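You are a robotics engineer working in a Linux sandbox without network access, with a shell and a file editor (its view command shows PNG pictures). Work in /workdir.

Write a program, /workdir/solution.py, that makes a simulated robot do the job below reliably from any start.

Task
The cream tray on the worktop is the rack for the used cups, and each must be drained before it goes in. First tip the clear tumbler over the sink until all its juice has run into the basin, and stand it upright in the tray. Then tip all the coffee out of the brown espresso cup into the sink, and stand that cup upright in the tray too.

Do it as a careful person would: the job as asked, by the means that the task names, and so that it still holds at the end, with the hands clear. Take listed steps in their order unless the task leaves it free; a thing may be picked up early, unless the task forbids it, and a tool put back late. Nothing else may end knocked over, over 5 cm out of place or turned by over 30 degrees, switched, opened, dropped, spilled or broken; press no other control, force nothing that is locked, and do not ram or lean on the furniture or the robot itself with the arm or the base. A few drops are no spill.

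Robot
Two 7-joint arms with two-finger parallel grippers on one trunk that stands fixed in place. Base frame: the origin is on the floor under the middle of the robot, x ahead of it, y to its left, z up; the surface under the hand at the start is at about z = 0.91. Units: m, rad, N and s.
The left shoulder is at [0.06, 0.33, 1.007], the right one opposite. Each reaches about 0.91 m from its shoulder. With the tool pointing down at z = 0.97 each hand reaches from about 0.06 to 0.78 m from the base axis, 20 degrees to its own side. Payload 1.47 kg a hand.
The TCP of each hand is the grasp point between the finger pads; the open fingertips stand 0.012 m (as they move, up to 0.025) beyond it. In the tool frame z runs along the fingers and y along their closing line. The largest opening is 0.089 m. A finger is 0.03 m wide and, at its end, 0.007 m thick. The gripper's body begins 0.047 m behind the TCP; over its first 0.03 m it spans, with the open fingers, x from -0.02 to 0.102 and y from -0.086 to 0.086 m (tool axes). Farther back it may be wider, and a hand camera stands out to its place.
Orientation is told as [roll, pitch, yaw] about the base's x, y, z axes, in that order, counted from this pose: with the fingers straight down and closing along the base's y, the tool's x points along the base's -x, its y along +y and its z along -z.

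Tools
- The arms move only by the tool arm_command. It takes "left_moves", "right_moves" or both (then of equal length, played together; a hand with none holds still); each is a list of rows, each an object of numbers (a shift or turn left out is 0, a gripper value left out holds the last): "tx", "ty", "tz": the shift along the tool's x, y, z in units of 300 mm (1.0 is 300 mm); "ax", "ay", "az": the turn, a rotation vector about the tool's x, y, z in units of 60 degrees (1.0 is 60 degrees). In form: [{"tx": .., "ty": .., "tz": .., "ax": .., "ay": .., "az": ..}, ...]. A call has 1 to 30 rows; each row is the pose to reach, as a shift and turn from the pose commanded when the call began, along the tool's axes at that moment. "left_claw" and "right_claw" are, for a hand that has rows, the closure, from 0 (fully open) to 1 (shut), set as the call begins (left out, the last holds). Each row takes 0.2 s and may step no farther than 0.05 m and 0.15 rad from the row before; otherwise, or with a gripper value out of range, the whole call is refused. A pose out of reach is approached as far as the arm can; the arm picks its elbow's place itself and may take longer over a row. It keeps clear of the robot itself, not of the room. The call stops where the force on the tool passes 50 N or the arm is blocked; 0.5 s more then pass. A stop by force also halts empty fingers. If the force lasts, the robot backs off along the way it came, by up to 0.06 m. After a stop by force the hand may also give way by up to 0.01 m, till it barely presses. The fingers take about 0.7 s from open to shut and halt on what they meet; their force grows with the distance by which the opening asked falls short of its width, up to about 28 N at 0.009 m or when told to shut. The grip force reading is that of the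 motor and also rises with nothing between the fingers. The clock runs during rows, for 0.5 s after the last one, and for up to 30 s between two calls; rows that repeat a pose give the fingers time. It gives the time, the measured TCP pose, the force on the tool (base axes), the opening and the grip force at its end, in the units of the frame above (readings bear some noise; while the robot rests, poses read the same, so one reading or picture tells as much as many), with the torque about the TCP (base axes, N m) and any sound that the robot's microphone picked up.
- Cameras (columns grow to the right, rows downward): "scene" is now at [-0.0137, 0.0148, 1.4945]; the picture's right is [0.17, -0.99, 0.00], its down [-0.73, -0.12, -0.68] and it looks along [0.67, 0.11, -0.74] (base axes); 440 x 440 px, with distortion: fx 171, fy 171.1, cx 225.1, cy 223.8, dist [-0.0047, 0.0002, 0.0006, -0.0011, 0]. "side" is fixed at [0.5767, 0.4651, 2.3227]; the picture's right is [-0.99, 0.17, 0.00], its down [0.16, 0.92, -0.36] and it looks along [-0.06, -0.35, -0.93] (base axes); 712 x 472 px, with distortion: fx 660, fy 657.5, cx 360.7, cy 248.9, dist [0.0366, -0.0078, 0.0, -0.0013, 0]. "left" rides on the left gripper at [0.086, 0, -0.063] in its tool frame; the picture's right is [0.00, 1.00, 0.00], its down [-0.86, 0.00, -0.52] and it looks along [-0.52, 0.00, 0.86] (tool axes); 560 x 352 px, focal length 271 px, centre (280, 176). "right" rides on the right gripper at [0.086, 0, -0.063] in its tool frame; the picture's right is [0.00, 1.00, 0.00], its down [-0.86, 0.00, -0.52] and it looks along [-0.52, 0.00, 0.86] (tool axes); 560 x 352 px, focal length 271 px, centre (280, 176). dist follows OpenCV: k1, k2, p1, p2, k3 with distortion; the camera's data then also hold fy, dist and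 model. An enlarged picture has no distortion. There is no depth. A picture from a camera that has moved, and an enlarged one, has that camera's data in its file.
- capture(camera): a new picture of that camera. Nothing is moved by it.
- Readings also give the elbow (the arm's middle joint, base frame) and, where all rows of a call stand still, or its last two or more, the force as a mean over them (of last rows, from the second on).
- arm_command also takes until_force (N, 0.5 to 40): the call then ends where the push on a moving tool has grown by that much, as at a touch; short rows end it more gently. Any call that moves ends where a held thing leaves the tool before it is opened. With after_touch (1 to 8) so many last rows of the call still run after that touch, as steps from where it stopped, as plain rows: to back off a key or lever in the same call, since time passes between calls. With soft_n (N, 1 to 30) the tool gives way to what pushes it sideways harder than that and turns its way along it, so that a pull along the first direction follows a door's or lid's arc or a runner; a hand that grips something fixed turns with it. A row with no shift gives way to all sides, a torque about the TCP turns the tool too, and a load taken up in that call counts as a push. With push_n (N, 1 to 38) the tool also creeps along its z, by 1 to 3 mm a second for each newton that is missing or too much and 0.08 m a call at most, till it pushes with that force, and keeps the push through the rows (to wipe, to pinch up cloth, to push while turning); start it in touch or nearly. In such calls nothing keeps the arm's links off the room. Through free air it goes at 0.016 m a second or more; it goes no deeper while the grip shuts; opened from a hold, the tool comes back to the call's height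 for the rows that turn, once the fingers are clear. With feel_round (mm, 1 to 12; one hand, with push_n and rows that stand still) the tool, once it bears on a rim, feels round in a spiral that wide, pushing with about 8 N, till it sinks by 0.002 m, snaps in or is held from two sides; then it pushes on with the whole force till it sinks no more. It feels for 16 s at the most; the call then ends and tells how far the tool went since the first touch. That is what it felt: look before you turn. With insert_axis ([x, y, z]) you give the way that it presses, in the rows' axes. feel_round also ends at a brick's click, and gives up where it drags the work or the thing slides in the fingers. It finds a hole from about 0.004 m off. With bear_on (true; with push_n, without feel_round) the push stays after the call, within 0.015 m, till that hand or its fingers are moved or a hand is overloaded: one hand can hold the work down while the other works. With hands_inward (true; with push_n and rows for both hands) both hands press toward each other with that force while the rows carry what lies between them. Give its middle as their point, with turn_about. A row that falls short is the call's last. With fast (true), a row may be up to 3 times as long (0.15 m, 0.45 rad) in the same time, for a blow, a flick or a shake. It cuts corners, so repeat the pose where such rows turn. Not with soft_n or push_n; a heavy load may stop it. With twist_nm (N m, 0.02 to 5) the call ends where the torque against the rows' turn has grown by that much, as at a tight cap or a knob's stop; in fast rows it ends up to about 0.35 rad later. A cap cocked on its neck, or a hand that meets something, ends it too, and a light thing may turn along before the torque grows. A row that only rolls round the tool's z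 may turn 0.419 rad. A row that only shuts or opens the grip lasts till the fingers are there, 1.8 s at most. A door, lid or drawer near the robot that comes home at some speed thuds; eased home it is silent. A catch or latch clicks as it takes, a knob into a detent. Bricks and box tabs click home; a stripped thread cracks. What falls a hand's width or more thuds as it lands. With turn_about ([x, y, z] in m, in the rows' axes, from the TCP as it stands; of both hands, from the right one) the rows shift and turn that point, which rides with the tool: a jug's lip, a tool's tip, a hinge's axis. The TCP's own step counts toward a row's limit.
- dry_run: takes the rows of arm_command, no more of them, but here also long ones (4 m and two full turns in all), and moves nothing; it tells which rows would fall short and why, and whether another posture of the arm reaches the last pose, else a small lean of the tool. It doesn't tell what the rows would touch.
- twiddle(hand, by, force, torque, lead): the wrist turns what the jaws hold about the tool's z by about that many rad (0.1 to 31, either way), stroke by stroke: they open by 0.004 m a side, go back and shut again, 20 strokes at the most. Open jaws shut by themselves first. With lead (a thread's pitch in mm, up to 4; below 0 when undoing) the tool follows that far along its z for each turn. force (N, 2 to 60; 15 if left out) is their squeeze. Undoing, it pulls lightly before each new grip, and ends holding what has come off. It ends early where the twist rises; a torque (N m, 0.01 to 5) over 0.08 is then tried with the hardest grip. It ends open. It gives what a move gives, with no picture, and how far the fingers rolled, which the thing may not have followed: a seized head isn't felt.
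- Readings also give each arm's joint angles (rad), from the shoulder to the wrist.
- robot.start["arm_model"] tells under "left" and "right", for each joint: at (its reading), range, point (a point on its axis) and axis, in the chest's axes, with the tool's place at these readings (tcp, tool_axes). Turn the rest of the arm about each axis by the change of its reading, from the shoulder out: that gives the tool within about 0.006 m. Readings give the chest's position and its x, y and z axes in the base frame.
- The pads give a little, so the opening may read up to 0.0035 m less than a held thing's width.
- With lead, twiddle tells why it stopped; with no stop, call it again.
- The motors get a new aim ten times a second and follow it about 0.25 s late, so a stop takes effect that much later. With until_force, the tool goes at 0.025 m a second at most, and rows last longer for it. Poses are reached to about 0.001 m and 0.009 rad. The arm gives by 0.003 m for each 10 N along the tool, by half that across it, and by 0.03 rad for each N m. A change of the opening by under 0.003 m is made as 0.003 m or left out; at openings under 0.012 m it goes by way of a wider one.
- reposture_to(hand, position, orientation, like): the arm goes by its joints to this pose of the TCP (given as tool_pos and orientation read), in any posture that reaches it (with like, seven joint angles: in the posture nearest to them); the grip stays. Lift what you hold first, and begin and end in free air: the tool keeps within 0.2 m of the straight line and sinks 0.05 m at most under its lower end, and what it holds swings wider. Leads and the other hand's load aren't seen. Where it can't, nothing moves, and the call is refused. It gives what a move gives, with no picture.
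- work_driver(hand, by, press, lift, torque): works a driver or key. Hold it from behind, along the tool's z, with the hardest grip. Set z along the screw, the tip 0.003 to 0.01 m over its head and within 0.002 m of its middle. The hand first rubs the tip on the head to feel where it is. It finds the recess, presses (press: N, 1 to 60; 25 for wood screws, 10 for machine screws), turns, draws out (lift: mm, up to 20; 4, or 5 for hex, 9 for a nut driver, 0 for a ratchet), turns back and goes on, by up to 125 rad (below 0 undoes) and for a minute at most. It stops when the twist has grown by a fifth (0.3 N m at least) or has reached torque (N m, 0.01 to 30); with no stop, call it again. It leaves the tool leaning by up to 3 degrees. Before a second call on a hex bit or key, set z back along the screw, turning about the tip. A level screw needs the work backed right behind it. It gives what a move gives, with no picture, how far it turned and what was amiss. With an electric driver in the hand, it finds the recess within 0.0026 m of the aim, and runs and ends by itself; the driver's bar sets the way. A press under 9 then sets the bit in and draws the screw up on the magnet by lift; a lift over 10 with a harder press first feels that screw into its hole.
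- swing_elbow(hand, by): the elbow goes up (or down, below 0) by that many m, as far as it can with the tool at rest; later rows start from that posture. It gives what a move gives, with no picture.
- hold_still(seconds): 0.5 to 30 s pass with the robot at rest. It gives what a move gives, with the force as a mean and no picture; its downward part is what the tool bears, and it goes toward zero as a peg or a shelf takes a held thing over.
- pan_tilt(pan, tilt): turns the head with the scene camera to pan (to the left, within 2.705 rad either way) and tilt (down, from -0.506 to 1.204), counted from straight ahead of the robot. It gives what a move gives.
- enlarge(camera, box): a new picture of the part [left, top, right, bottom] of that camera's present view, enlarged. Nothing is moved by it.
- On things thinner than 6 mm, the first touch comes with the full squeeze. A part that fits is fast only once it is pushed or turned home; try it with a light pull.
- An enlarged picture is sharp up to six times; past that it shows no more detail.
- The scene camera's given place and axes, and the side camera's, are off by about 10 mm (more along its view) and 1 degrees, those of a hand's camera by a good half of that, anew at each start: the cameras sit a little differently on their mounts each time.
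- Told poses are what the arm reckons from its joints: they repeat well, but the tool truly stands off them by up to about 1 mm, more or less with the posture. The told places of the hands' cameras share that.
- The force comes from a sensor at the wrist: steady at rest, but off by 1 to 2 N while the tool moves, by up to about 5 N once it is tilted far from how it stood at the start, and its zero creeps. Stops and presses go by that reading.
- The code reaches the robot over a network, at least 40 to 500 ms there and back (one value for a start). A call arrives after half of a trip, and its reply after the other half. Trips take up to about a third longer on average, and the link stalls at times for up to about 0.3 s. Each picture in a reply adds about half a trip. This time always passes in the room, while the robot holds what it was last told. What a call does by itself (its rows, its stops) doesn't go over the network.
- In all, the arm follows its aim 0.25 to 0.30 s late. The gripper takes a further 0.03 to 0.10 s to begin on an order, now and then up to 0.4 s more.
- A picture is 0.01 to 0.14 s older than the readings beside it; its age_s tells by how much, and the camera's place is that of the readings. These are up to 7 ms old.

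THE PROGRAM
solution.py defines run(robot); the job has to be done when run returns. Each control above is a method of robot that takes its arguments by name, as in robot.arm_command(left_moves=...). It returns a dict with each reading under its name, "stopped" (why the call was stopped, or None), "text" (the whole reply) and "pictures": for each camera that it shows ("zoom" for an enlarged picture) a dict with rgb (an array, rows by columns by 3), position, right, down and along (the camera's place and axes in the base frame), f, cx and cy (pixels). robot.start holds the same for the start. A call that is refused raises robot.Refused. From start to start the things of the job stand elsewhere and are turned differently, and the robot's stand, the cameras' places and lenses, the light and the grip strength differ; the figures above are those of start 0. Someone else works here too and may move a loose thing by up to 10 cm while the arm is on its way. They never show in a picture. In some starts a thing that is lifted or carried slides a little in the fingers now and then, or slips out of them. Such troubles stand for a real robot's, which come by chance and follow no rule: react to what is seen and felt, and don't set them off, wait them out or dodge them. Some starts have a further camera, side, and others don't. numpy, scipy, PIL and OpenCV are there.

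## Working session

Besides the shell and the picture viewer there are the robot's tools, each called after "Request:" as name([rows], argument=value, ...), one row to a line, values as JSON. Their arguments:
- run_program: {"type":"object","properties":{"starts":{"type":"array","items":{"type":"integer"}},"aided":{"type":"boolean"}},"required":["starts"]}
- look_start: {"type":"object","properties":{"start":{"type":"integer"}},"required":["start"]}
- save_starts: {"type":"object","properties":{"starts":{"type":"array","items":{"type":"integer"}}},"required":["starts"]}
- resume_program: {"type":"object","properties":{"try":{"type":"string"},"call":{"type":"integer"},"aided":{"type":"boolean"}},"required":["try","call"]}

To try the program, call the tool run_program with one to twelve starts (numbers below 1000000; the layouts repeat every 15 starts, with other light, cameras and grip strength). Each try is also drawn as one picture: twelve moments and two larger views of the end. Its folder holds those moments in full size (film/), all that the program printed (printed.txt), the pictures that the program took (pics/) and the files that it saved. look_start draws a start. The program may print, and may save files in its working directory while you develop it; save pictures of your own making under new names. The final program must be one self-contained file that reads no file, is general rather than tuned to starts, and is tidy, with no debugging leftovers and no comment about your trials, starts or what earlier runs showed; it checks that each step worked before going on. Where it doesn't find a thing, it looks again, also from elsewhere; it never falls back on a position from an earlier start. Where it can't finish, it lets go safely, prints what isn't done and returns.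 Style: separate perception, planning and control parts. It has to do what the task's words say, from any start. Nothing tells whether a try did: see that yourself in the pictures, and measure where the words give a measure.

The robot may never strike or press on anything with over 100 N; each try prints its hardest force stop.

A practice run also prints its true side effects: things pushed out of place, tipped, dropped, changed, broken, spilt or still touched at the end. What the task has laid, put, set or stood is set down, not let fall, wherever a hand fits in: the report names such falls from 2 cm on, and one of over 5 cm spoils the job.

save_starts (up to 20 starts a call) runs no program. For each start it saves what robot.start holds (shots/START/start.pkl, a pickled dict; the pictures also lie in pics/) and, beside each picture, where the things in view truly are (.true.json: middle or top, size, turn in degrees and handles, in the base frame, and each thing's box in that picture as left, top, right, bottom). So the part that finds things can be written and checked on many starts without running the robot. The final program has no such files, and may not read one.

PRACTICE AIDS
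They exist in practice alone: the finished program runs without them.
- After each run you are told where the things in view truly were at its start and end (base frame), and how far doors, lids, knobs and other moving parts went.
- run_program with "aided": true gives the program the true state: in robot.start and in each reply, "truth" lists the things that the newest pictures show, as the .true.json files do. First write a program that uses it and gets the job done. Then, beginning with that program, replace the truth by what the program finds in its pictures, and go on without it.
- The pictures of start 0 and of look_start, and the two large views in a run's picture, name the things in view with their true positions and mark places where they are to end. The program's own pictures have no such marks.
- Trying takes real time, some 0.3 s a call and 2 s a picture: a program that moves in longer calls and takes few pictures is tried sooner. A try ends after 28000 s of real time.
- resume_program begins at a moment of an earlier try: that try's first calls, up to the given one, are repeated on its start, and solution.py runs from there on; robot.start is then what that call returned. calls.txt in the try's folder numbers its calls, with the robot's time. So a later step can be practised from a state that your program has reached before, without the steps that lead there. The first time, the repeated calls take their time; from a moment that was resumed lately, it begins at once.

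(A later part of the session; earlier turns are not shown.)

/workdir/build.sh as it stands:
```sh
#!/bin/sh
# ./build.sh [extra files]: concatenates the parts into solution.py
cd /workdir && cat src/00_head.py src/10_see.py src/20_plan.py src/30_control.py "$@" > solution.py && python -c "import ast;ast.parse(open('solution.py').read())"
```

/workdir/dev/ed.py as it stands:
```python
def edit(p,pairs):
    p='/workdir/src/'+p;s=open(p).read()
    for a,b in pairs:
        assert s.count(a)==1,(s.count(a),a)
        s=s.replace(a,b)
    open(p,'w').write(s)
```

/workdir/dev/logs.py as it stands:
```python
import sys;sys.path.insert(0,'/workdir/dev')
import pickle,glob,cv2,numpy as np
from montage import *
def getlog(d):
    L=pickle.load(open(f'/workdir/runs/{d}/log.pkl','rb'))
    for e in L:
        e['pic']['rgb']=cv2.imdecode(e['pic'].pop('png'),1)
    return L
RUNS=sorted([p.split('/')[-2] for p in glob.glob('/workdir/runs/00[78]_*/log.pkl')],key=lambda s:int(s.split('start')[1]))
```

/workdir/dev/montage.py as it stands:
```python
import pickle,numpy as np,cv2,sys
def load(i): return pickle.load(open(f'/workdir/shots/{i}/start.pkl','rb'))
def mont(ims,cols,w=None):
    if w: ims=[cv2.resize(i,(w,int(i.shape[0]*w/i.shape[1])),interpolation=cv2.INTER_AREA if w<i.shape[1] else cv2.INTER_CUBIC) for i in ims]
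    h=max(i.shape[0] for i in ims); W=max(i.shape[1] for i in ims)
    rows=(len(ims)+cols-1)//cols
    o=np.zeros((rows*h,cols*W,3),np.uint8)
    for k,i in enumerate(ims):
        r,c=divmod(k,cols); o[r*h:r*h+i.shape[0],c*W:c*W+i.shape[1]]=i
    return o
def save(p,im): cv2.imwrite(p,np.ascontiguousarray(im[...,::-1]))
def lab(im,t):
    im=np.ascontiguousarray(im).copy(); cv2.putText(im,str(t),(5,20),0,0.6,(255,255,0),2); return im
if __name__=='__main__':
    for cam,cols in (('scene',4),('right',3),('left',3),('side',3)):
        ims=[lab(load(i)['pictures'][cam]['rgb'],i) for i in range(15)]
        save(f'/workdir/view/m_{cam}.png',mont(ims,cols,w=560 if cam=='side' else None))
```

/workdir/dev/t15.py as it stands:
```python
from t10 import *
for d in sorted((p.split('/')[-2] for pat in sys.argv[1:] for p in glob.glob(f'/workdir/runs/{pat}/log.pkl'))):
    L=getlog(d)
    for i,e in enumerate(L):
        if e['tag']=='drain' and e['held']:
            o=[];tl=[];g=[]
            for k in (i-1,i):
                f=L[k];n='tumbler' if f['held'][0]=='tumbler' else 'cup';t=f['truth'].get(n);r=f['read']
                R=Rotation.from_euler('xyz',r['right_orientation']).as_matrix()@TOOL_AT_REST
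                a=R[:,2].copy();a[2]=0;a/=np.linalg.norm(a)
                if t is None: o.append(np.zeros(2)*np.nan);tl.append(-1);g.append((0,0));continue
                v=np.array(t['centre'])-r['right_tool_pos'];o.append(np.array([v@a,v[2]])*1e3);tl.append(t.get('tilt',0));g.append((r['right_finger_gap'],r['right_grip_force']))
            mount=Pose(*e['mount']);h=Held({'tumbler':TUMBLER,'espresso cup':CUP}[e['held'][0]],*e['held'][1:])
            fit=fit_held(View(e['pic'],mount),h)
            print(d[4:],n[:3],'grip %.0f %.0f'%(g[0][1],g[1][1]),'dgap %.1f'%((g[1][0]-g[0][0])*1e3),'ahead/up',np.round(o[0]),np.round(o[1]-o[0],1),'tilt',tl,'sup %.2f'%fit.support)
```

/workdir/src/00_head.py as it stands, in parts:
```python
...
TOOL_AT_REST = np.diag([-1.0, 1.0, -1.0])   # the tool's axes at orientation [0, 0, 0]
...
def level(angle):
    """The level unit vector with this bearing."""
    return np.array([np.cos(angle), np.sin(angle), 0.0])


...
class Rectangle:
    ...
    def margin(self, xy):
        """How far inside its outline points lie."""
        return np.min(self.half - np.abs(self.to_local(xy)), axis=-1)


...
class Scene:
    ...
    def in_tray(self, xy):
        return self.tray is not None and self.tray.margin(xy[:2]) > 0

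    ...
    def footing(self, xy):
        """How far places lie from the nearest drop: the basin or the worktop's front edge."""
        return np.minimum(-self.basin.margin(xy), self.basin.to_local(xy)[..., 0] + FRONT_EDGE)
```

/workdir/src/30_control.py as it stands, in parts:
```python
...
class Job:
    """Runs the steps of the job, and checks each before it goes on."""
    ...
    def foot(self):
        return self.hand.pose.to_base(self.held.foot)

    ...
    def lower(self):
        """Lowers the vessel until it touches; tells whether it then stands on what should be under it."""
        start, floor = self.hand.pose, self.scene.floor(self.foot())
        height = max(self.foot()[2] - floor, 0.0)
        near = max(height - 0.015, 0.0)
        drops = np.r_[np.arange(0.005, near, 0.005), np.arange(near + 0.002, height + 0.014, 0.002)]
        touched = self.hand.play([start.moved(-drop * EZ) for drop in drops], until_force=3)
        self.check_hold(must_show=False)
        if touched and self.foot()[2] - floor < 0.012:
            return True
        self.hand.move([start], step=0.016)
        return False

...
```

Request:
run_program(starts=[26,27,28,29,30,31,32,33,34,35,36,37], aided=true)

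```text
start 26: the program ran to its end; ended at 149 s after 100 calls; force stops 0; side effects: none; picture: runs/017_start26/film.png
truly, at the start (base frame, m): tumbler middle [0.404, -0.202, 0.956], turned -109.0 degrees; sink bowl middle [0.634, 0.35, 0.752], turned -90.0 degrees; bread tray middle [0.737, -0.194, 0.93], turned 18.0 degrees; espresso cup middle [0.403, -0.055, 0.939], turned -3.0 degrees; espresso cup middle [0.42, -0.429, 0.939], turned 90.0 degrees; kettle lid middle [0.671, -0.485, 1.125], turned to -0.0 degrees (shut 0.0, open 82.0)
truly, at the end (base frame, m): tumbler middle [0.796, -0.173, 0.96], turned -94.0 degrees; sink bowl middle [0.634, 0.35, 0.752], turned -90.0 degrees; bread tray middle [0.737, -0.194, 0.93], turned 18.0 degrees; espresso cup middle [0.687, -0.212, 0.943], turned -5.0 degrees; kettle lid middle [0.671, -0.485, 1.125], turned to -0.0 degrees (shut 0.0, open 82.0); espresso cup middle [0.42, -0.429, 0.939], turned 90.0 degrees; kettle middle [0.67, -0.513, 1.024], turned -90.0 degrees; kettle switch middle [0.573, -0.537, 0.948], turned to 0.0 degrees (shut 0.0, open 14.0); kettle base middle [0.67, -0.482, 0.921], turned -90.0 degrees; soap dispenser pump middle [0.84, 0.01, 1.068], slid to -0.0 (shut 0.0, open 0.013)
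truly, parts that move: kettle lid turns from 0 (shut) to 82 (open) degrees: -0 at the start, -0 to -0 on the way, -0 at the end; kettle switch turns from 0 (shut) to 14 (open) degrees: 0 at the start, 0 to 0 on the way, 0 at the end; soap dispenser pump slides from 0 (shut) to 13 (open) mm: -0 at the start, -0 to -0 on the way, -0 at the end; top drawer slides from 0 (shut) to 475 (open) mm: 0 at the start, 0 to 0 on the way, 0 at the end; second drawer slides from 0 (shut) to 475 (open) mm: 0 at the start, 0 to 0 on the way, 0 at the end; tap lever turns from 0 (shut) to 40 (open) degrees: -0 at the start, -0 to -0 on the way, -0 at the end; tap spout turns from 0 (shut) to 60 (open) degrees: 0 at the start, 0 to 0 on the way, 0 at the end

start 27: the program ran to its end; ended at 164 s after 106 calls; force stops 0; side effects: none; picture: runs/017_start27/film.png
truly, at the start (base frame, m): tumbler middle [0.364, -0.096, 0.956], turned -29.0 degrees; sink bowl middle [0.633, 0.35, 0.752], turned -90.0 degrees; bread tray middle [0.768, -0.263, 0.93], turned -170.0 degrees; espresso cup middle [0.59, 0.027, 0.939], turned -58.0 degrees; espresso cup middle [0.502, -0.361, 0.939], turned 90.0 degrees
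truly, at the end (base frame, m): tumbler middle [0.828, -0.248, 0.96], turned -65.0 degrees; sink bowl middle [0.633, 0.35, 0.752], turned -90.0 degrees; bread tray middle [0.768, -0.263, 0.93], turned -170.0 degrees; espresso cup middle [0.713, -0.276, 0.943], turned -62.0 degrees; espresso cup middle [0.502, -0.361, 0.939], turned 90.0 degrees; kettle lid middle [0.671, -0.485, 1.125], turned to -0.0 degrees (shut 0.0, open 82.0); kettle middle [0.67, -0.513, 1.024], turned -90.0 degrees; kettle switch middle [0.574, -0.537, 0.948], turned to 0.0 degrees (shut 0.0, open 14.0); kettle base middle [0.67, -0.482, 0.921], turned -90.0 degrees; soap dispenser pump middle [0.84, 0.01, 1.068], slid to -0.0 (shut 0.0, open 0.013)
truly, parts that move: kettle lid turns from 0 (shut) to 82 (open) degrees: -0 at the start, -0 to -0 on the way, -0 at the end; kettle switch turns from 0 (shut) to 14 (open) degrees: 0 at the start, 0 to 0 on the way, 0 at the end; soap dispenser pump slides from 0 (shut) to 13 (open) mm: -0 at the start, -0 to -0 on the way, -0 at the end; top drawer slides from 0 (shut) to 475 (open) mm: 0 at the start, 0 to 0 on the way, 0 at the end; tap lever turns from 0 (shut) to 40 (open) degrees: -0 at the start, -0 to -0 on the way, -0 at the end; tap spout turns from 0 (shut) to 60 (open) degrees: 0 at the start, 0 to 0 on the way, 0 at the end; second drawer slides from 0 (shut) to 475 (open) mm: 0 at the start, 0 to 0 on the way, 0 at the end

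start 28: the program ran to its end; ended at 170 s after 108 calls; force stops 0; side effects: none; picture: runs/017_start28/film.png
truly, at the start (base frame, m): tumbler middle [0.448, -0.253, 0.956], turned -161.0 degrees; sink bowl middle [0.684, 0.35, 0.752], turned -90.0 degrees; bread tray middle [0.74, -0.038, 0.932], turned -94.0 degrees; espresso cup middle [0.424, 0.015, 0.939], turned -163.0 degrees; espresso cup middle [0.396, -0.361, 0.939], turned 90.0 degrees
truly, at the end (base frame, m): tumbler middle [0.745, 0.025, 0.962], turned -160.0 degrees; sink bowl middle [0.684, 0.35, 0.752], turned -90.0 degrees; bread tray middle [0.74, -0.038, 0.932], turned -94.0 degrees; espresso cup middle [0.727, -0.097, 0.944], turned -156.0 degrees; espresso cup middle [0.396, -0.361, 0.939], turned 90.0 degrees; kettle lid middle [0.721, -0.485, 1.125], turned to -0.0 degrees (shut 0.0, open 82.0); kettle middle [0.72, -0.513, 1.024], turned -90.0 degrees; kettle switch middle [0.623, -0.537, 0.948], turned to 0.0 degrees (shut 0.0, open 14.0); kettle base middle [0.72, -0.482, 0.921], turned -90.0 degrees
truly, parts that move: kettle lid turns from 0 (shut) to 82 (open) degrees: -0 at the start, -0 to -0 on the way, -0 at the end; kettle switch turns from 0 (shut) to 14 (open) degrees: 0 at the start, 0 to 0 on the way, 0 at the end; top drawer slides from 0 (shut) to 475 (open) mm: 0 at the start, 0 to 0 on the way, 0 at the end; second drawer slides from 0 (shut) to 475 (open) mm: 0 at the start, 0 to 0 on the way, 0 at the end; soap dispenser pump slides from 0 (shut) to 13 (open) mm: -0 at the start, -0 to -0 on the way, -0 at the end; tap spout turns from 0 (shut) to 60 (open) degrees: 0 at the start, 0 to 0 on the way, 0 at the end; tap lever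 turns from 0 (shut) to 40 (open) degrees: -0 at the start, -0 to -0 on the way, -0 at the end

start 29: the program ran to its end; ended at 163 s after 98 calls; force stops 0; side effects: none; picture: runs/017_start29/film.png
truly, at the start (base frame, m): tumbler middle [0.509, -0.159, 0.956], turned 54.0 degrees; sink bowl middle [0.633, 0.3, 0.752], turned -90.0 degrees; bread tray middle [0.767, -0.29, 0.93], turned 166.0 degrees; espresso cup middle [0.441, -0.033, 0.939], turned -140.0 degrees; espresso cup middle [0.475, -0.411, 0.939], turned 90.0 degrees
truly, at the end (base frame, m): tumbler middle [0.824, -0.304, 0.96], turned 30.0 degrees; sink bowl middle [0.633, 0.3, 0.752], turned -90.0 degrees; bread tray middle [0.767, -0.29, 0.93], turned 166.0 degrees; espresso cup middle [0.698, -0.273, 0.943], turned -178.0 degrees; espresso cup middle [0.475, -0.411, 0.939], turned 90.0 degrees; kettle lid middle [0.671, -0.535, 1.125], turned to -0.0 degrees (shut 0.0, open 82.0); soap dispenser pump middle [0.84, -0.04, 1.068], slid to -0.0 (shut 0.0, open 0.013); kettle middle [0.67, -0.563, 1.024], turned -90.0 degrees
truly, parts that move: kettle lid turns from 0 (shut) to 82 (open) degrees: -0 at the start, -0 to -0 on the way, -0 at the end; soap dispenser pump slides from 0 (shut) to 13 (open) mm: -0 at the start, -0 to -0 on the way, -0 at the end; top drawer slides from 0 (shut) to 475 (open) mm: 0 at the start, 0 to 0 on the way, 0 at the end; kettle switch turns from 0 (shut) to 14 (open) degrees: 0 at the start, 0 to 0 on the way, 0 at the end; second drawer slides from 0 (shut) to 475 (open) mm: 0 at the start, 0 to 0 on the way, 0 at the end; tap lever turns from 0 (shut) to 40 (open) degrees: -0 at the start, -0 to -0 on the way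, -0 at the end; tap spout turns from 0 (shut) to 60 (open) degrees: 0 at the start, 0 to 0 on the way, 0 at the end

start 30: the program ran to its end; ended at 163 s after 101 calls; force stops 0; side effects: none; picture: runs/017_start30/film.png
truly, at the start (base frame, m): tumbler middle [0.383, -0.214, 0.956], turned -18.0 degrees; sink bowl middle [0.583, 0.3, 0.752], turned -90.0 degrees; bread tray middle [0.692, -0.204, 0.93], turned 0.0 degrees; espresso cup middle [0.398, -0.002, 0.939], turned 170.0 degrees; espresso cup middle [0.339, -0.411, 0.939], turned 90.0 degrees; tap spout middle [0.739, 0.3, 1.182], turned to 0.0 degrees (shut 0.0, open 60.0)
truly, at the end (base frame, m): tumbler middle [0.75, -0.2, 0.96], turned -15.0 degrees; sink bowl middle [0.583, 0.3, 0.752], turned -90.0 degrees; bread tray middle [0.692, -0.204, 0.93], turned 0.0 degrees; espresso cup middle [0.611, -0.201, 0.943], turned 158.0 degrees; kettle lid middle [0.621, -0.535, 1.125], turned to -0.0 degrees (shut 0.0, open 82.0); soap dispenser pump middle [0.79, -0.04, 1.068], slid to -0.0 (shut 0.0, open 0.013); espresso cup middle [0.339, -0.411, 0.939], turned 90.0 degrees; soap dispenser middle [0.79, -0.05, 0.978], turned -90.0 degrees; kettle middle [0.62, -0.563, 1.024], turned -90.0 degrees; kettle base middle [0.62, -0.532, 0.921], turned -90.0 degrees
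truly, parts that move: tap spout turns from 0 (shut) to 60 (open) degrees: 0 at the start, 0 to 0 on the way, 0 at the end; kettle lid turns from 0 (shut) to 82 (open) degrees: -0 at the start, -0 to -0 on the way, -0 at the end; soap dispenser pump slides from 0 (shut) to 13 (open) mm: -0 at the start, -0 to -0 on the way, -0 at the end; top drawer slides from 0 (shut) to 475 (open) mm: 0 at the start, 0 to 0 on the way, 0 at the end; kettle switch turns from 0 (shut) to 14 (open) degrees: 0 at the start, 0 to 0 on the way, 0 at the end; second drawer slides from 0 (shut) to 475 (open) mm: 0 at the start, 0 to 0 on the way, 0 at the end; tap lever turns from 0 (shut) to 40 (open) degrees: -0 at the start, -0 to -0 on the way, -0 at the end

start 31: the program ran to its end; ended at 177 s after 103 calls; force stops 0; side effects: none; picture: runs/017_start31/film.png
truly, at the start (base frame, m): tumbler middle [0.48, -0.219, 0.956], turned 174.0 degrees; sink bowl middle [0.684, 0.35, 0.752], turned -90.0 degrees; bread tray middle [0.654, -0.208, 0.93], turned 86.0 degrees; espresso cup middle [0.457, 0.022, 0.939], turned -76.0 degrees; espresso cup middle [0.47, -0.438, 0.939], turned 90.0 degrees
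truly, at the end (base frame, m): tumbler middle [0.659, -0.146, 0.96], turned -174.0 degrees; sink bowl middle [0.684, 0.35, 0.752], turned -90.0 degrees; bread tray middle [0.654, -0.208, 0.93], turned 86.0 degrees; espresso cup middle [0.642, -0.274, 0.943], turned -147.0 degrees; espresso cup middle [0.47, -0.438, 0.939], turned 90.0 degrees; kettle lid middle [0.721, -0.485, 1.125], turned to -0.0 degrees (shut 0.0, open 82.0); kettle middle [0.72, -0.513, 1.024], turned -90.0 degrees; kettle switch middle [0.623, -0.537, 0.948], turned to 0.0 degrees (shut 0.0, open 14.0); kettle base middle [0.72, -0.482, 0.921], turned -90.0 degrees
truly, parts that move: kettle lid turns from 0 (shut) to 82 (open) degrees: -0 at the start, -0 to -0 on the way, -0 at the end; kettle switch turns from 0 (shut) to 14 (open) degrees: 0 at the start, 0 to 0 on the way, 0 at the end; top drawer slides from 0 (shut) to 475 (open) mm: 0 at the start, 0 to 0 on the way, 0 at the end; second drawer slides from 0 (shut) to 475 (open) mm: 0 at the start, 0 to 0 on the way, 0 at the end; soap dispenser pump slides from 0 (shut) to 13 (open) mm: -0 at the start, -0 to -0 on the way, -0 at the end; tap lever turns from 0 (shut) to 40 (open) degrees: -0 at the start, -0 to -0 on the way, -0 at the end; tap spout turns from 0 (shut) to 60 (open) degrees: 0 at the start, 0 to 0 on the way, 0 at the end

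start 32: the program ran to its end; ended at 164 s after 112 calls; force stops 0; side effects: none; picture: runs/017_start32/film.png
truly, at the start (base frame, m): tumbler middle [0.403, -0.235, 0.956], turned 114.0 degrees; sink bowl middle [0.633, 0.3, 0.752], turned -90.0 degrees; bread tray middle [0.625, -0.103, 0.932], turned -108.0 degrees; espresso cup middle [0.378, -0.063, 0.939], turned -131.0 degrees; espresso cup middle [0.357, -0.411, 0.939], turned 90.0 degrees
truly, at the end (base frame, m): tumbler middle [0.631, -0.055, 0.962], turned 128.0 degrees; sink bowl middle [0.633, 0.3, 0.752], turned -90.0 degrees; bread tray middle [0.625, -0.103, 0.932], turned -108.0 degrees; espresso cup middle [0.61, -0.16, 0.944], turned -126.0 degrees; espresso cup middle [0.357, -0.411, 0.939], turned 90.0 degrees; kettle lid middle [0.671, -0.535, 1.125], turned to -0.0 degrees (shut 0.0, open 82.0); soap dispenser pump middle [0.84, -0.04, 1.068], slid to -0.0 (shut 0.0, open 0.013); kettle middle [0.67, -0.563, 1.024], turned -90.0 degrees
truly, parts that move: kettle lid turns from 0 (shut) to 82 (open) degrees: -0 at the start, -0 to -0 on the way, -0 at the end; soap dispenser pump slides from 0 (shut) to 13 (open) mm: -0 at the start, -0 to -0 on the way, -0 at the end; top drawer slides from 0 (shut) to 475 (open) mm: 0 at the start, 0 to 0 on the way, 0 at the end; kettle switch turns from 0 (shut) to 14 (open) degrees: 0 at the start, 0 to 0 on the way, 0 at the end; second drawer slides from 0 (shut) to 475 (open) mm: 0 at the start, 0 to 0 on the way, 0 at the end; tap lever turns from 0 (shut) to 40 (open) degrees: -0 at the start, -0 to -0 on the way, -0 at the end; tap spout turns from 0 (shut) to 60 (open) degrees: 0 at the start, 0 to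 0 on the way, 0 at the end

start 33: the program ran to its end; ended at 162 s after 102 calls; force stops 0; side effects: none; picture: runs/017_start33/film.png
truly, at the start (base frame, m): tumbler middle [0.381, -0.2, 0.956], turned -102.0 degrees; sink bowl middle [0.634, 0.35, 0.752], turned -90.0 degrees; bread tray middle [0.624, -0.104, 0.93], turned 37.0 degrees; espresso cup middle [0.386, -0.025, 0.939], turned -111.0 degrees; espresso cup middle [0.345, -0.361, 0.939], turned 90.0 degrees
truly, at the end (base frame, m): tumbler middle [0.67, -0.065, 0.96], turned -81.0 degrees; sink bowl middle [0.634, 0.35, 0.752], turned -90.0 degrees; bread tray middle [0.624, -0.104, 0.93], turned 37.0 degrees; espresso cup middle [0.567, -0.148, 0.943], turned -129.0 degrees; kettle lid middle [0.671, -0.485, 1.125], turned to -0.0 degrees (shut 0.0, open 82.0); espresso cup middle [0.345, -0.361, 0.939], turned 90.0 degrees; kettle middle [0.67, -0.513, 1.024], turned -90.0 degrees; kettle switch middle [0.573, -0.537, 0.948], turned to 0.0 degrees (shut 0.0, open 14.0); kettle base middle [0.67, -0.482, 0.921], turned -90.0 degrees; soap dispenser pump middle [0.84, 0.01, 1.068], slid to -0.0 (shut 0.0, open 0.013)
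truly, parts that move: kettle lid turns from 0 (shut) to 82 (open) degrees: -0 at the start, -0 to -0 on the way, -0 at the end; kettle switch turns from 0 (shut) to 14 (open) degrees: 0 at the start, 0 to 0 on the way, 0 at the end; soap dispenser pump slides from 0 (shut) to 13 (open) mm: -0 at the start, -0 to -0 on the way, -0 at the end; top drawer slides from 0 (shut) to 475 (open) mm: 0 at the start, 0 to 0 on the way, 0 at the end; second drawer slides from 0 (shut) to 475 (open) mm: 0 at the start, 0 to 0 on the way, 0 at the end; tap lever turns from 0 (shut) to 40 (open) degrees: -0 at the start, -0 to -0 on the way, -0 at the end; tap spout turns from 0 (shut) to 60 (open) degrees: 0 at the start, 0 to 0 on the way, 0 at the end

start 34: the program ran to its end; ended at 154 s after 97 calls; force stops 0; side effects: none; picture: runs/017_start34/film.png
truly, at the start (base frame, m): tumbler middle [0.373, -0.104, 0.956], turned -142.0 degrees; sink bowl middle [0.584, 0.3, 0.752], turned -90.0 degrees; bread tray middle [0.579, -0.258, 0.93], turned 82.0 degrees; espresso cup middle [0.496, -0.009, 0.939], turned -61.0 degrees; espresso cup middle [0.37, -0.442, 0.939], turned 90.0 degrees; tap spout middle [0.739, 0.3, 1.182], turned to 0.0 degrees (shut 0.0, open 60.0)
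truly, at the end (base frame, m): tumbler middle [0.588, -0.196, 0.96], turned -148.0 degrees; sink bowl middle [0.584, 0.3, 0.752], turned -90.0 degrees; bread tray middle [0.579, -0.258, 0.93], turned 82.0 degrees; espresso cup middle [0.579, -0.319, 0.943], turned -26.0 degrees; kettle lid middle [0.621, -0.535, 1.125], turned to -0.0 degrees (shut 0.0, open 82.0); soap dispenser pump middle [0.79, -0.04, 1.068], slid to -0.0 (shut 0.0, open 0.013); espresso cup middle [0.37, -0.442, 0.939], turned 90.0 degrees; soap dispenser middle [0.79, -0.05, 0.978], turned -90.0 degrees; kettle middle [0.62, -0.563, 1.024], turned -90.0 degrees; kettle base middle [0.62, -0.532, 0.921], turned -90.0 degrees
truly, parts that move: tap spout turns from 0 (shut) to 60 (open) degrees: 0 at the start, 0 to 0 on the way, 0 at the end; kettle lid turns from 0 (shut) to 82 (open) degrees: -0 at the start, -0 to -0 on the way, -0 at the end; soap dispenser pump slides from 0 (shut) to 13 (open) mm: -0 at the start, -0 to -0 on the way, -0 at the end; top drawer slides from 0 (shut) to 475 (open) mm: 0 at the start, 0 to 0 on the way, 0 at the end; tap lever turns from 0 (shut) to 40 (open) degrees: -0 at the start, -0 to -0 on the way, -0 at the end; kettle switch turns from 0 (shut) to 14 (open) degrees: 0 at the start, 0 to 0 on the way, 0 at the end; second drawer slides from 0 (shut) to 475 (open) mm: 0 at the start, 0 to 0 on the way, 0 at the end

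start 35: the program ran to its end; ended at 175 s after 114 calls; force stops 0; side effects: none; picture: runs/017_start35/film.png
truly, at the start (base frame, m): tumbler middle [0.511, -0.482, 0.956], turned 92.0 degrees; sink bowl middle [0.634, 0.3, 0.752], turned -90.0 degrees; bread tray middle [0.754, -0.251, 0.93], turned -9.0 degrees; espresso cup middle [0.534, -0.014, 0.939], turned 66.0 degrees; espresso cup middle [0.42, -0.454, 0.939], turned 90.0 degrees
truly, at the end (base frame, m): tumbler middle [0.814, -0.255, 0.96], turned 96.0 degrees; sink bowl middle [0.634, 0.3, 0.752], turned -90.0 degrees; bread tray middle [0.754, -0.251, 0.93], turned -9.0 degrees; espresso cup middle [0.682, -0.232, 0.943], turned 15.0 degrees; kettle lid middle [0.671, -0.535, 1.125], turned to -0.0 degrees (shut 0.0, open 82.0); espresso cup middle [0.42, -0.454, 0.939], turned 90.0 degrees; soap dispenser pump middle [0.84, -0.04, 1.068], slid to -0.0 (shut 0.0, open 0.013); kettle middle [0.67, -0.563, 1.024], turned -90.0 degrees
truly, parts that move: kettle lid turns from 0 (shut) to 82 (open) degrees: -0 at the start, -0 to -0 on the way, -0 at the end; soap dispenser pump slides from 0 (shut) to 13 (open) mm: -0 at the start, -0 to -0 on the way, -0 at the end; kettle switch turns from 0 (shut) to 14 (open) degrees: 0 at the start, 0 to 0 on the way, 0 at the end; top drawer slides from 0 (shut) to 475 (open) mm: 0 at the start, 0 to 0 on the way, 0 at the end; second drawer slides from 0 (shut) to 475 (open) mm: 0 at the start, 0 to 0 on the way, 0 at the end; tap lever turns from 0 (shut) to 40 (open) degrees: -0 at the start, -0 to -0 on the way, -0 at the end; tap spout turns from 0 (shut) to 60 (open) degrees: 0 at the start, 0 to 0 on the way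, 0 at the end

start 36: the program ran to its end; ended at 164 s after 104 calls; force stops 0; side effects: none; picture: runs/017_start36/film.png
truly, at the start (base frame, m): tumbler middle [0.422, -0.334, 0.956], turned -28.0 degrees; sink bowl middle [0.633, 0.3, 0.752], turned -90.0 degrees; bread tray middle [0.667, -0.225, 0.93], turned -12.0 degrees; espresso cup middle [0.467, -0.029, 0.939], turned -72.0 degrees; espresso cup middle [0.42, -0.464, 0.939], turned 90.0 degrees
truly, at the end (base frame, m): tumbler middle [0.722, -0.239, 0.96], turned -19.0 degrees; sink bowl middle [0.633, 0.3, 0.752], turned -90.0 degrees; bread tray middle [0.667, -0.225, 0.93], turned -12.0 degrees; espresso cup middle [0.587, -0.212, 0.943], turned -163.0 degrees; kettle lid middle [0.671, -0.535, 1.125], turned to -0.0 degrees (shut 0.0, open 82.0); espresso cup middle [0.42, -0.464, 0.939], turned 90.0 degrees; soap dispenser pump middle [0.84, -0.04, 1.068], slid to -0.0 (shut 0.0, open 0.013); kettle middle [0.67, -0.563, 1.024], turned -90.0 degrees
truly, parts that move: kettle lid turns from 0 (shut) to 82 (open) degrees: -0 at the start, -0 to -0 on the way, -0 at the end; soap dispenser pump slides from 0 (shut) to 13 (open) mm: -0 at the start, -0 to -0 on the way, -0 at the end; top drawer slides from 0 (shut) to 475 (open) mm: 0 at the start, 0 to 0 on the way, 0 at the end; kettle switch turns from 0 (shut) to 14 (open) degrees: 0 at the start, 0 to 0 on the way, 0 at the end; second drawer slides from 0 (shut) to 475 (open) mm: 0 at the start, 0 to 0 on the way, 0 at the end; tap lever turns from 0 (shut) to 40 (open) degrees: -0 at the start, -0 to -0 on the way, -0 at the end; tap spout turns from 0 (shut) to 60 (open) degrees: 0 at the start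, 0 to 0 on the way, 0 at the end

start 37: the program ran to its end; ended at 248 s after 129 calls; force stops 0; side effects: none; picture: runs/017_start37/film.png
truly, at the start (base frame, m): tumbler middle [0.452, -0.213, 0.956], turned 128.0 degrees; sink bowl middle [0.634, 0.3, 0.752], turned -90.0 degrees; bread tray middle [0.641, -0.093, 0.932], turned -92.0 degrees; espresso cup middle [0.367, -0.066, 0.939], turned -85.0 degrees; espresso cup middle [0.42, -0.36, 0.939], turned 90.0 degrees
truly, at the end (base frame, m): tumbler middle [0.647, -0.036, 0.962], turned 167.0 degrees; sink bowl middle [0.634, 0.3, 0.752], turned -90.0 degrees; bread tray middle [0.641, -0.093, 0.932], turned -92.0 degrees; espresso cup middle [0.637, -0.162, 0.944], turned -120.0 degrees; espresso cup middle [0.42, -0.36, 0.939], turned 90.0 degrees; soap dispenser pump middle [0.84, -0.04, 1.068], slid to -0.0 (shut 0.0, open 0.013); kettle middle [0.67, -0.563, 1.024], turned -90.0 degrees
truly, parts that move: kettle lid turns from 0 (shut) to 82 (open) degrees: -0 at the start, -0 to -0 on the way, -0 at the end; soap dispenser pump slides from 0 (shut) to 13 (open) mm: -0 at the start, -0 to -0 on the way, -0 at the end; top drawer slides from 0 (shut) to 475 (open) mm: 0 at the start, 0 to 0 on the way, 0 at the end; kettle switch turns from 0 (shut) to 14 (open) degrees: 0 at the start, 0 to 0 on the way, 0 at the end; second drawer slides from 0 (shut) to 475 (open) mm: 0 at the start, 0 to 0 on the way, 0 at the end; tap spout turns from 0 (shut) to 60 (open) degrees: 0 at the start, 0 to 0 on the way, 0 at the end; tap lever turns from 0 (shut) to 40 (open) degrees: -0 at the start, -0 to -0 on the way, -0 at the end
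Trying again: the tumbler slid in the fingers.
```

```bash
cd /workdir/dev && python t15.py "017*" | sort -k2,2 -k4,4n; cat > t16.py <<'EOF'
from t10 import *
# things that moved while not held
for d in sorted((p.split('/')[-2] for pat in sys.argv[1:] for p in glob.glob(f'/workdir/runs/{pat}/log.pkl'))):
    L=getlog(d);last={}
    for i,e in enumerate(L):
        h=e['held'] and ('tumbler' if e['held'][0]=='tumbler' else 'cup')
        if h: last.pop(h,None)
        for n,t in e['truth'].items():
            if n==h: continue
            c=np.array(t['centre'])
            if n in last and np.linalg.norm(c-last[n])>0.004: print(d,i,e['tag'],n,last[n],c)
            last[n]=c
EOF
python t16.py "00[789]*" "010*" "011*" "016*" "017*"
cat > ends.py <<'EOF'
from logs import *
import glob
ims=[]
for d in sorted((p.split('/')[-2] for pat in sys.argv[1:] for p in glob.glob(f'/workdir/runs/{pat}/log.pkl'))):
    L=getlog(d)
    for e in L:
        if e['tag']=='drain': ims.append(lab(e['pic']['rgb'][20:300,130:430].copy(),d[4:]))
save('/workdir/view/sheet.png',mont(ims,6))
EOF
python ends.py "017*"
```

```text
start26 cup grip 20 20 dgap 0.0 ahead/up [12. -1.] [-0.5 -0.1] tilt [1, 1] sup 0.84
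start37 cup grip 21 19 dgap -0.4 ahead/up [-6. -5.] [1.7 2.1] tilt [1, 1] sup 0.96
start32 cup grip 22 22 dgap -1.9 ahead/up [-6. -6.] [1.8 8.2] tilt [1, 2] sup 0.94
start31 cup grip 24 23 dgap 0.0 ahead/up [-5. -4.] [0.2 0.2] tilt [1, 1] sup 1.00
start27 cup grip 27 27 dgap 0.0 ahead/up [13. -4.] [ 0.3 -0.3] tilt [1, 0] sup 0.90
start29 cup grip 27 27 dgap 0.0 ahead/up [-5. -4.] [-0.5 -0.8] tilt [1, 1] sup 1.00
start33 cup grip 27 27 dgap 0.0 ahead/up [-4. -5.] [-0.2 -0.7] tilt [1, 1] sup 0.93
start34 cup grip 27 27 dgap 0.0 ahead/up [12. -5.] [-0.3  0. ] tilt [1, 0] sup 0.96
start35 cup grip 27 22 dgap -1.0 ahead/up [12. -6.] [0.1 7.4] tilt [1, 0] sup 0.95
start36 cup grip 27 24 dgap -0.9 ahead/up [-4. -5.] [-0.1  5.1] tilt [0, 2] sup 0.93
start28 cup grip 28 28 dgap 0.0 ahead/up [-4. -5.] [-0.7  0.5] tilt [0, 0] sup 0.93
start30 cup grip 28 25 dgap -3.1 ahead/up [-3. -5.] [ 1.8 12.5] tilt [1, 5] sup 0.93
start37 tum grip 21 20 dgap 0.0 ahead/up [  1. -26.] [ 8.4 -2.1] tilt [5, 4] sup 0.84
start26 tum grip 22 22 dgap 0.0 ahead/up [  7. -21.] [ 0.9 -0.1] tilt [2, 2] sup 0.85
start32 tum grip 22 20 dgap -0.8 ahead/up [  6. -22.] [1.5 0. ] tilt [1, 3] sup 0.88
start31 tum grip 24 24 dgap 0.0 ahead/up [  5. -21.] [-0.5  0.6] tilt [0, 0] sup 0.88
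start33 tum grip 24 24 dgap 0.0 ahead/up [  4. -24.] [3.3 0.7] tilt [4, 2] sup 0.82
start35 tum grip 25 25 dgap 0.0 ahead/up [  6. -21.] [ 4.7 -1.1] tilt [2, 1] sup 0.90
start27 tum grip 27 27 dgap 0.0 ahead/up [  4. -20.] [-0.  -0.1] tilt [0, 0] sup 0.84
start29 tum grip 27 28 dgap 0.0 ahead/up [  3. -21.] [1.  0.1] tilt [0, 1] sup 0.90
start34 tum grip 27 27 dgap 0.4 ahead/up [  2. -21.] [0.7 0.7] tilt [0, 0] sup 0.82
start36 tum grip 27 27 dgap 0.0 ahead/up [  3. -20.] [0.  0.5] tilt [0, 0] sup 0.88
start28 tum grip 28 28 dgap 0.0 ahead/up [  5. -19.] [-0.2 -0.1] tilt [0, 0] sup 0.84
start30 tum grip 28 27 dgap -0.3 ahead/up [  5. -20.] [-0.3  2.6] tilt [0, 1] sup 0.87Traceback (most recent call last):
  File "/workdir/dev/t16.py", line 6, in <module>
    h=e['held'] and ('tumbler' if e['held'][0]=='tumbler' else 'cup')
      ~^^^^^^^^
KeyError: 'held'
```

View /workdir/view/sheet.png

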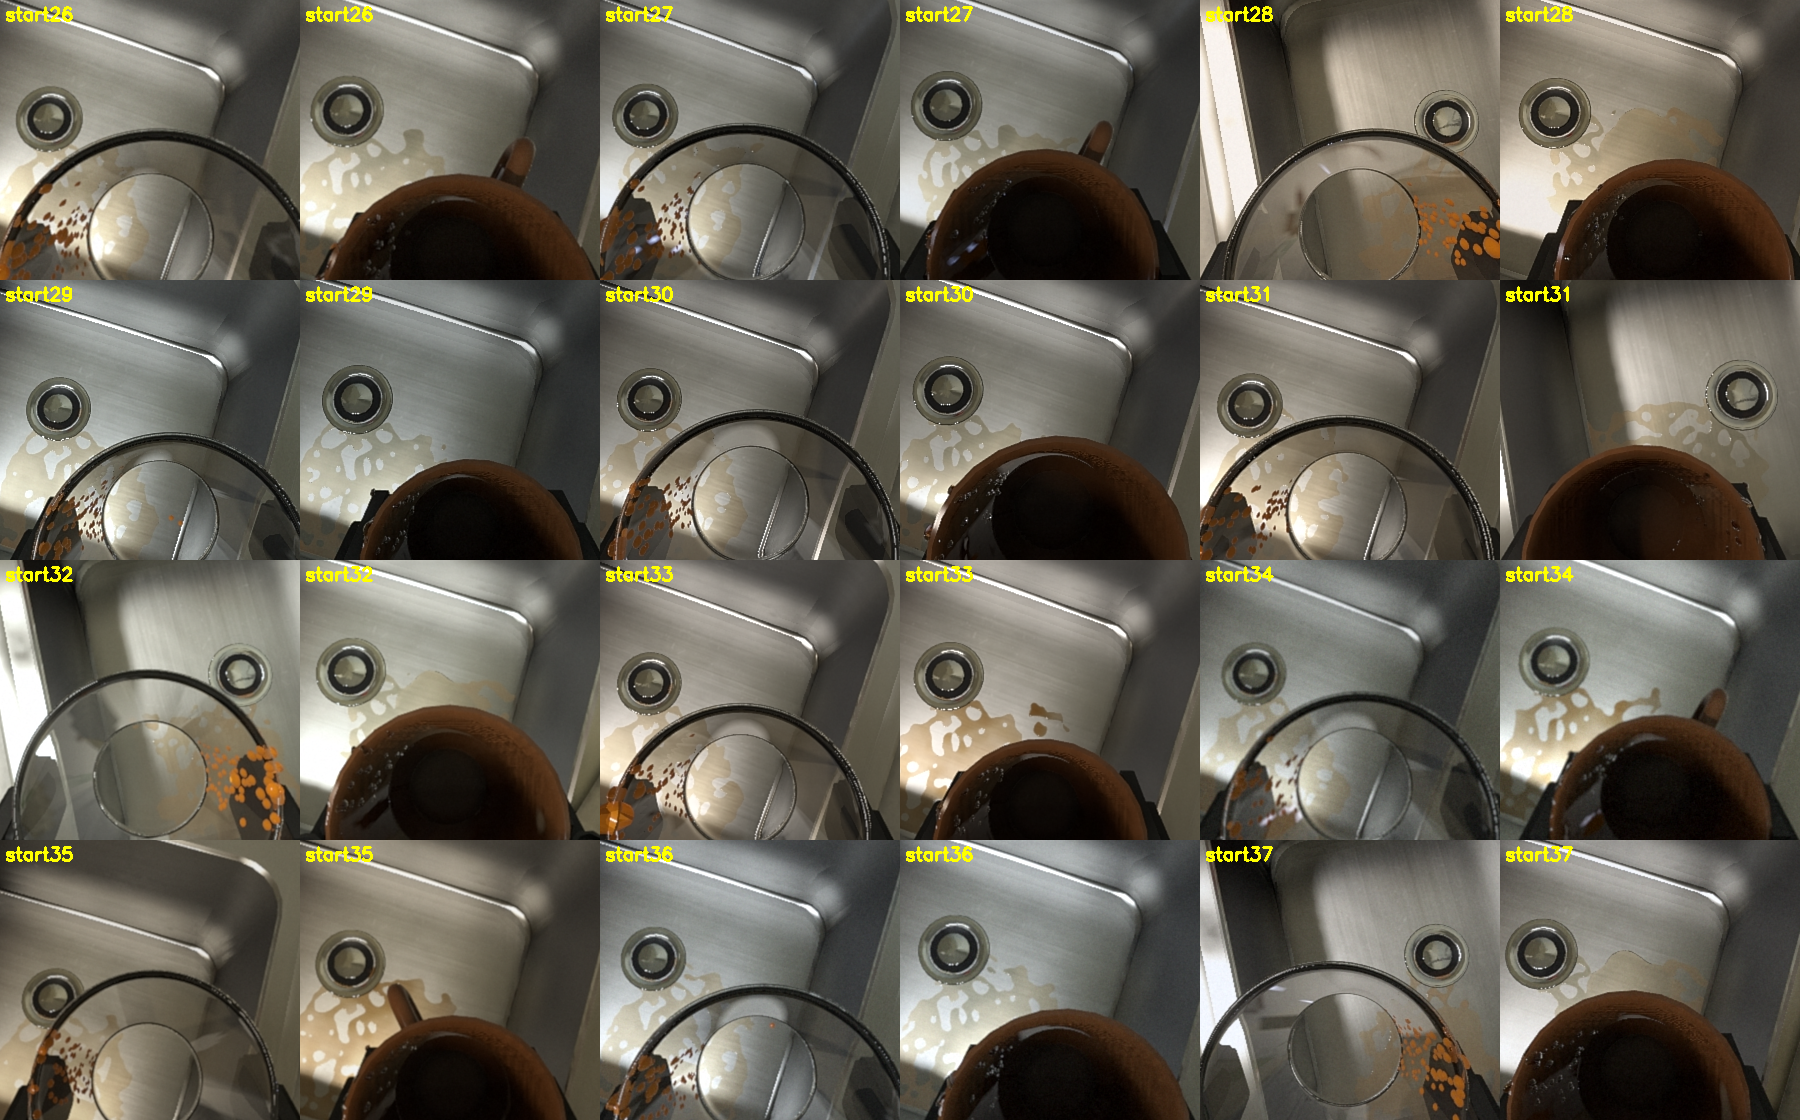

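```bash
cd /workdir/dev && python t16.py "009*" "010*" "011*" "016*" "017*"; cat > t17.py <<'EOF'
from t10 import *
for d in sorted((p.split('/')[-2] for pat in sys.argv[1:] for p in glob.glob(f'/workdir/runs/{pat}/log.pkl'))):
    L=getlog(d);prev=None;out=[]
    for i,f in enumerate(L):
        if not f['held']: prev=None;continue
        n='tumbler' if f['held'][0]=='tumbler' else 'cup';t=f['truth'].get(n);r=f['read']
        if t is None: continue
        R=Rotation.from_euler('xyz',r['right_orientation']).as_matrix()@TOOL_AT_REST
        a=R[:,2].copy();a[2]=0;a/=np.linalg.norm(a)
        v=np.array(t['centre'])-r['right_tool_pos'];o=np.array([v@a,v[2]])*1e3
        if prev is not None and np.linalg.norm(o-prev)>2.2: out.append('%s%s(%.0f,%.0f)'%(n[0],'P' if f['tag']=='drain' else ('L' if 'lower' in f['tag'] else ''),*(o-prev)))
        prev=o
    print(d[4:],' '.join(out))
EOF
python t17.py "010*" "011*" "016*" "017*"
```

```text
start0 
start1 
start12 
start13 tP(9,-2)
start2 
start3 tP(3,1) c(-4,-17) c(2,5)
start15 
start18 cL(0,4)
start19 cP(-0,4)
start20 tP(2,-0) cP(-0,6) c(-0,4) c(-0,3) c(1,4) c(3,3)
start21 t(-4,-2) t(1,-2) tP(3,0) c(-5,-17)
start24 
start16 t(-4,-2) t(0,-6) cP(2,5) c(-1,3)
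start17 
start22 cP(2,2) c(1,5)
start23 cP(4,4)
start24 tP(3,-7) c(-1,6) c(-0,5) c(0,3) c(2,4)
start25 
start26 t(2,-1) c(-1,5)
start27 
start28 
start29 
start30 tP(-0,3) cP(2,13) c(0,4)
start31 
start32 t(0,-6) t(1,-6) cP(2,8) c(-1,6) cL(2,2)
start33 tP(3,1)
start34 
start35 tP(5,-1) cP(0,7) c(-1,6)
start36 t(-3,1) cP(-0,5)
start37 t(-3,-3) t(1,-3) tP(8,-2) t(-2,-2) t(-2,-3) cP(2,2)
```

```bash
cd /workdir/dev && python - <<'EOF'
from ed import edit
edit('30_control.py',[('floor < 0.012:','floor < 0.016:')])
EOF
cat > fake.py <<'EOF'

# ---- development: falsify the belief, as if things had been moved
_rng=np.random.default_rng();_done=set()
def _shift(): return _rng.uniform(0.05,0.1)*level(_rng.uniform(0,6.283))
_take,_stand=Job.take,Job.stand_in_tray
def take(self,vessel):
    if vessel not in _done:
        _done.add(vessel);t=self.scene.vessels[vessel]
        for _ in range(200):
            s=_shift();p=(t.foot+s)[:2]
            if self.scene.footing(p)>0.04 and self.scene.tray.margin(p)<-0.06 and all(np.linalg.norm(p-o.foot[:2])>0.1 for v,o in self.scene.vessels.items() if v is not vessel):
                self.scene.vessels[vessel]=replace(t,foot=t.foot+s);print('FAKE',vessel.name,np.round(s,3));break
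    return _take(self,vessel)
def stand_in_tray(self):
    key=('tray',self.held.vessel)
    if key not in _done:
        _done.add(key);sc=self.scene;s=_shift()
        for v,o in list(sc.vessels.items()):
            if sc.in_tray(o.foot): sc.vessels[v]=replace(o,foot=o.foot+s)
        sc.tray=replace(sc.tray,centre=sc.tray.centre+s[:2],yaw=sc.tray.yaw+_rng.uniform(-.2,.2));print('FAKE tray',np.round(s,3))
    return _stand(self)
Job.take,Job.stand_in_tray=take,stand_in_tray
EOF
cd .. && ./build.sh dev/probe.py dev/fake.py
```

```text
(no output)
```

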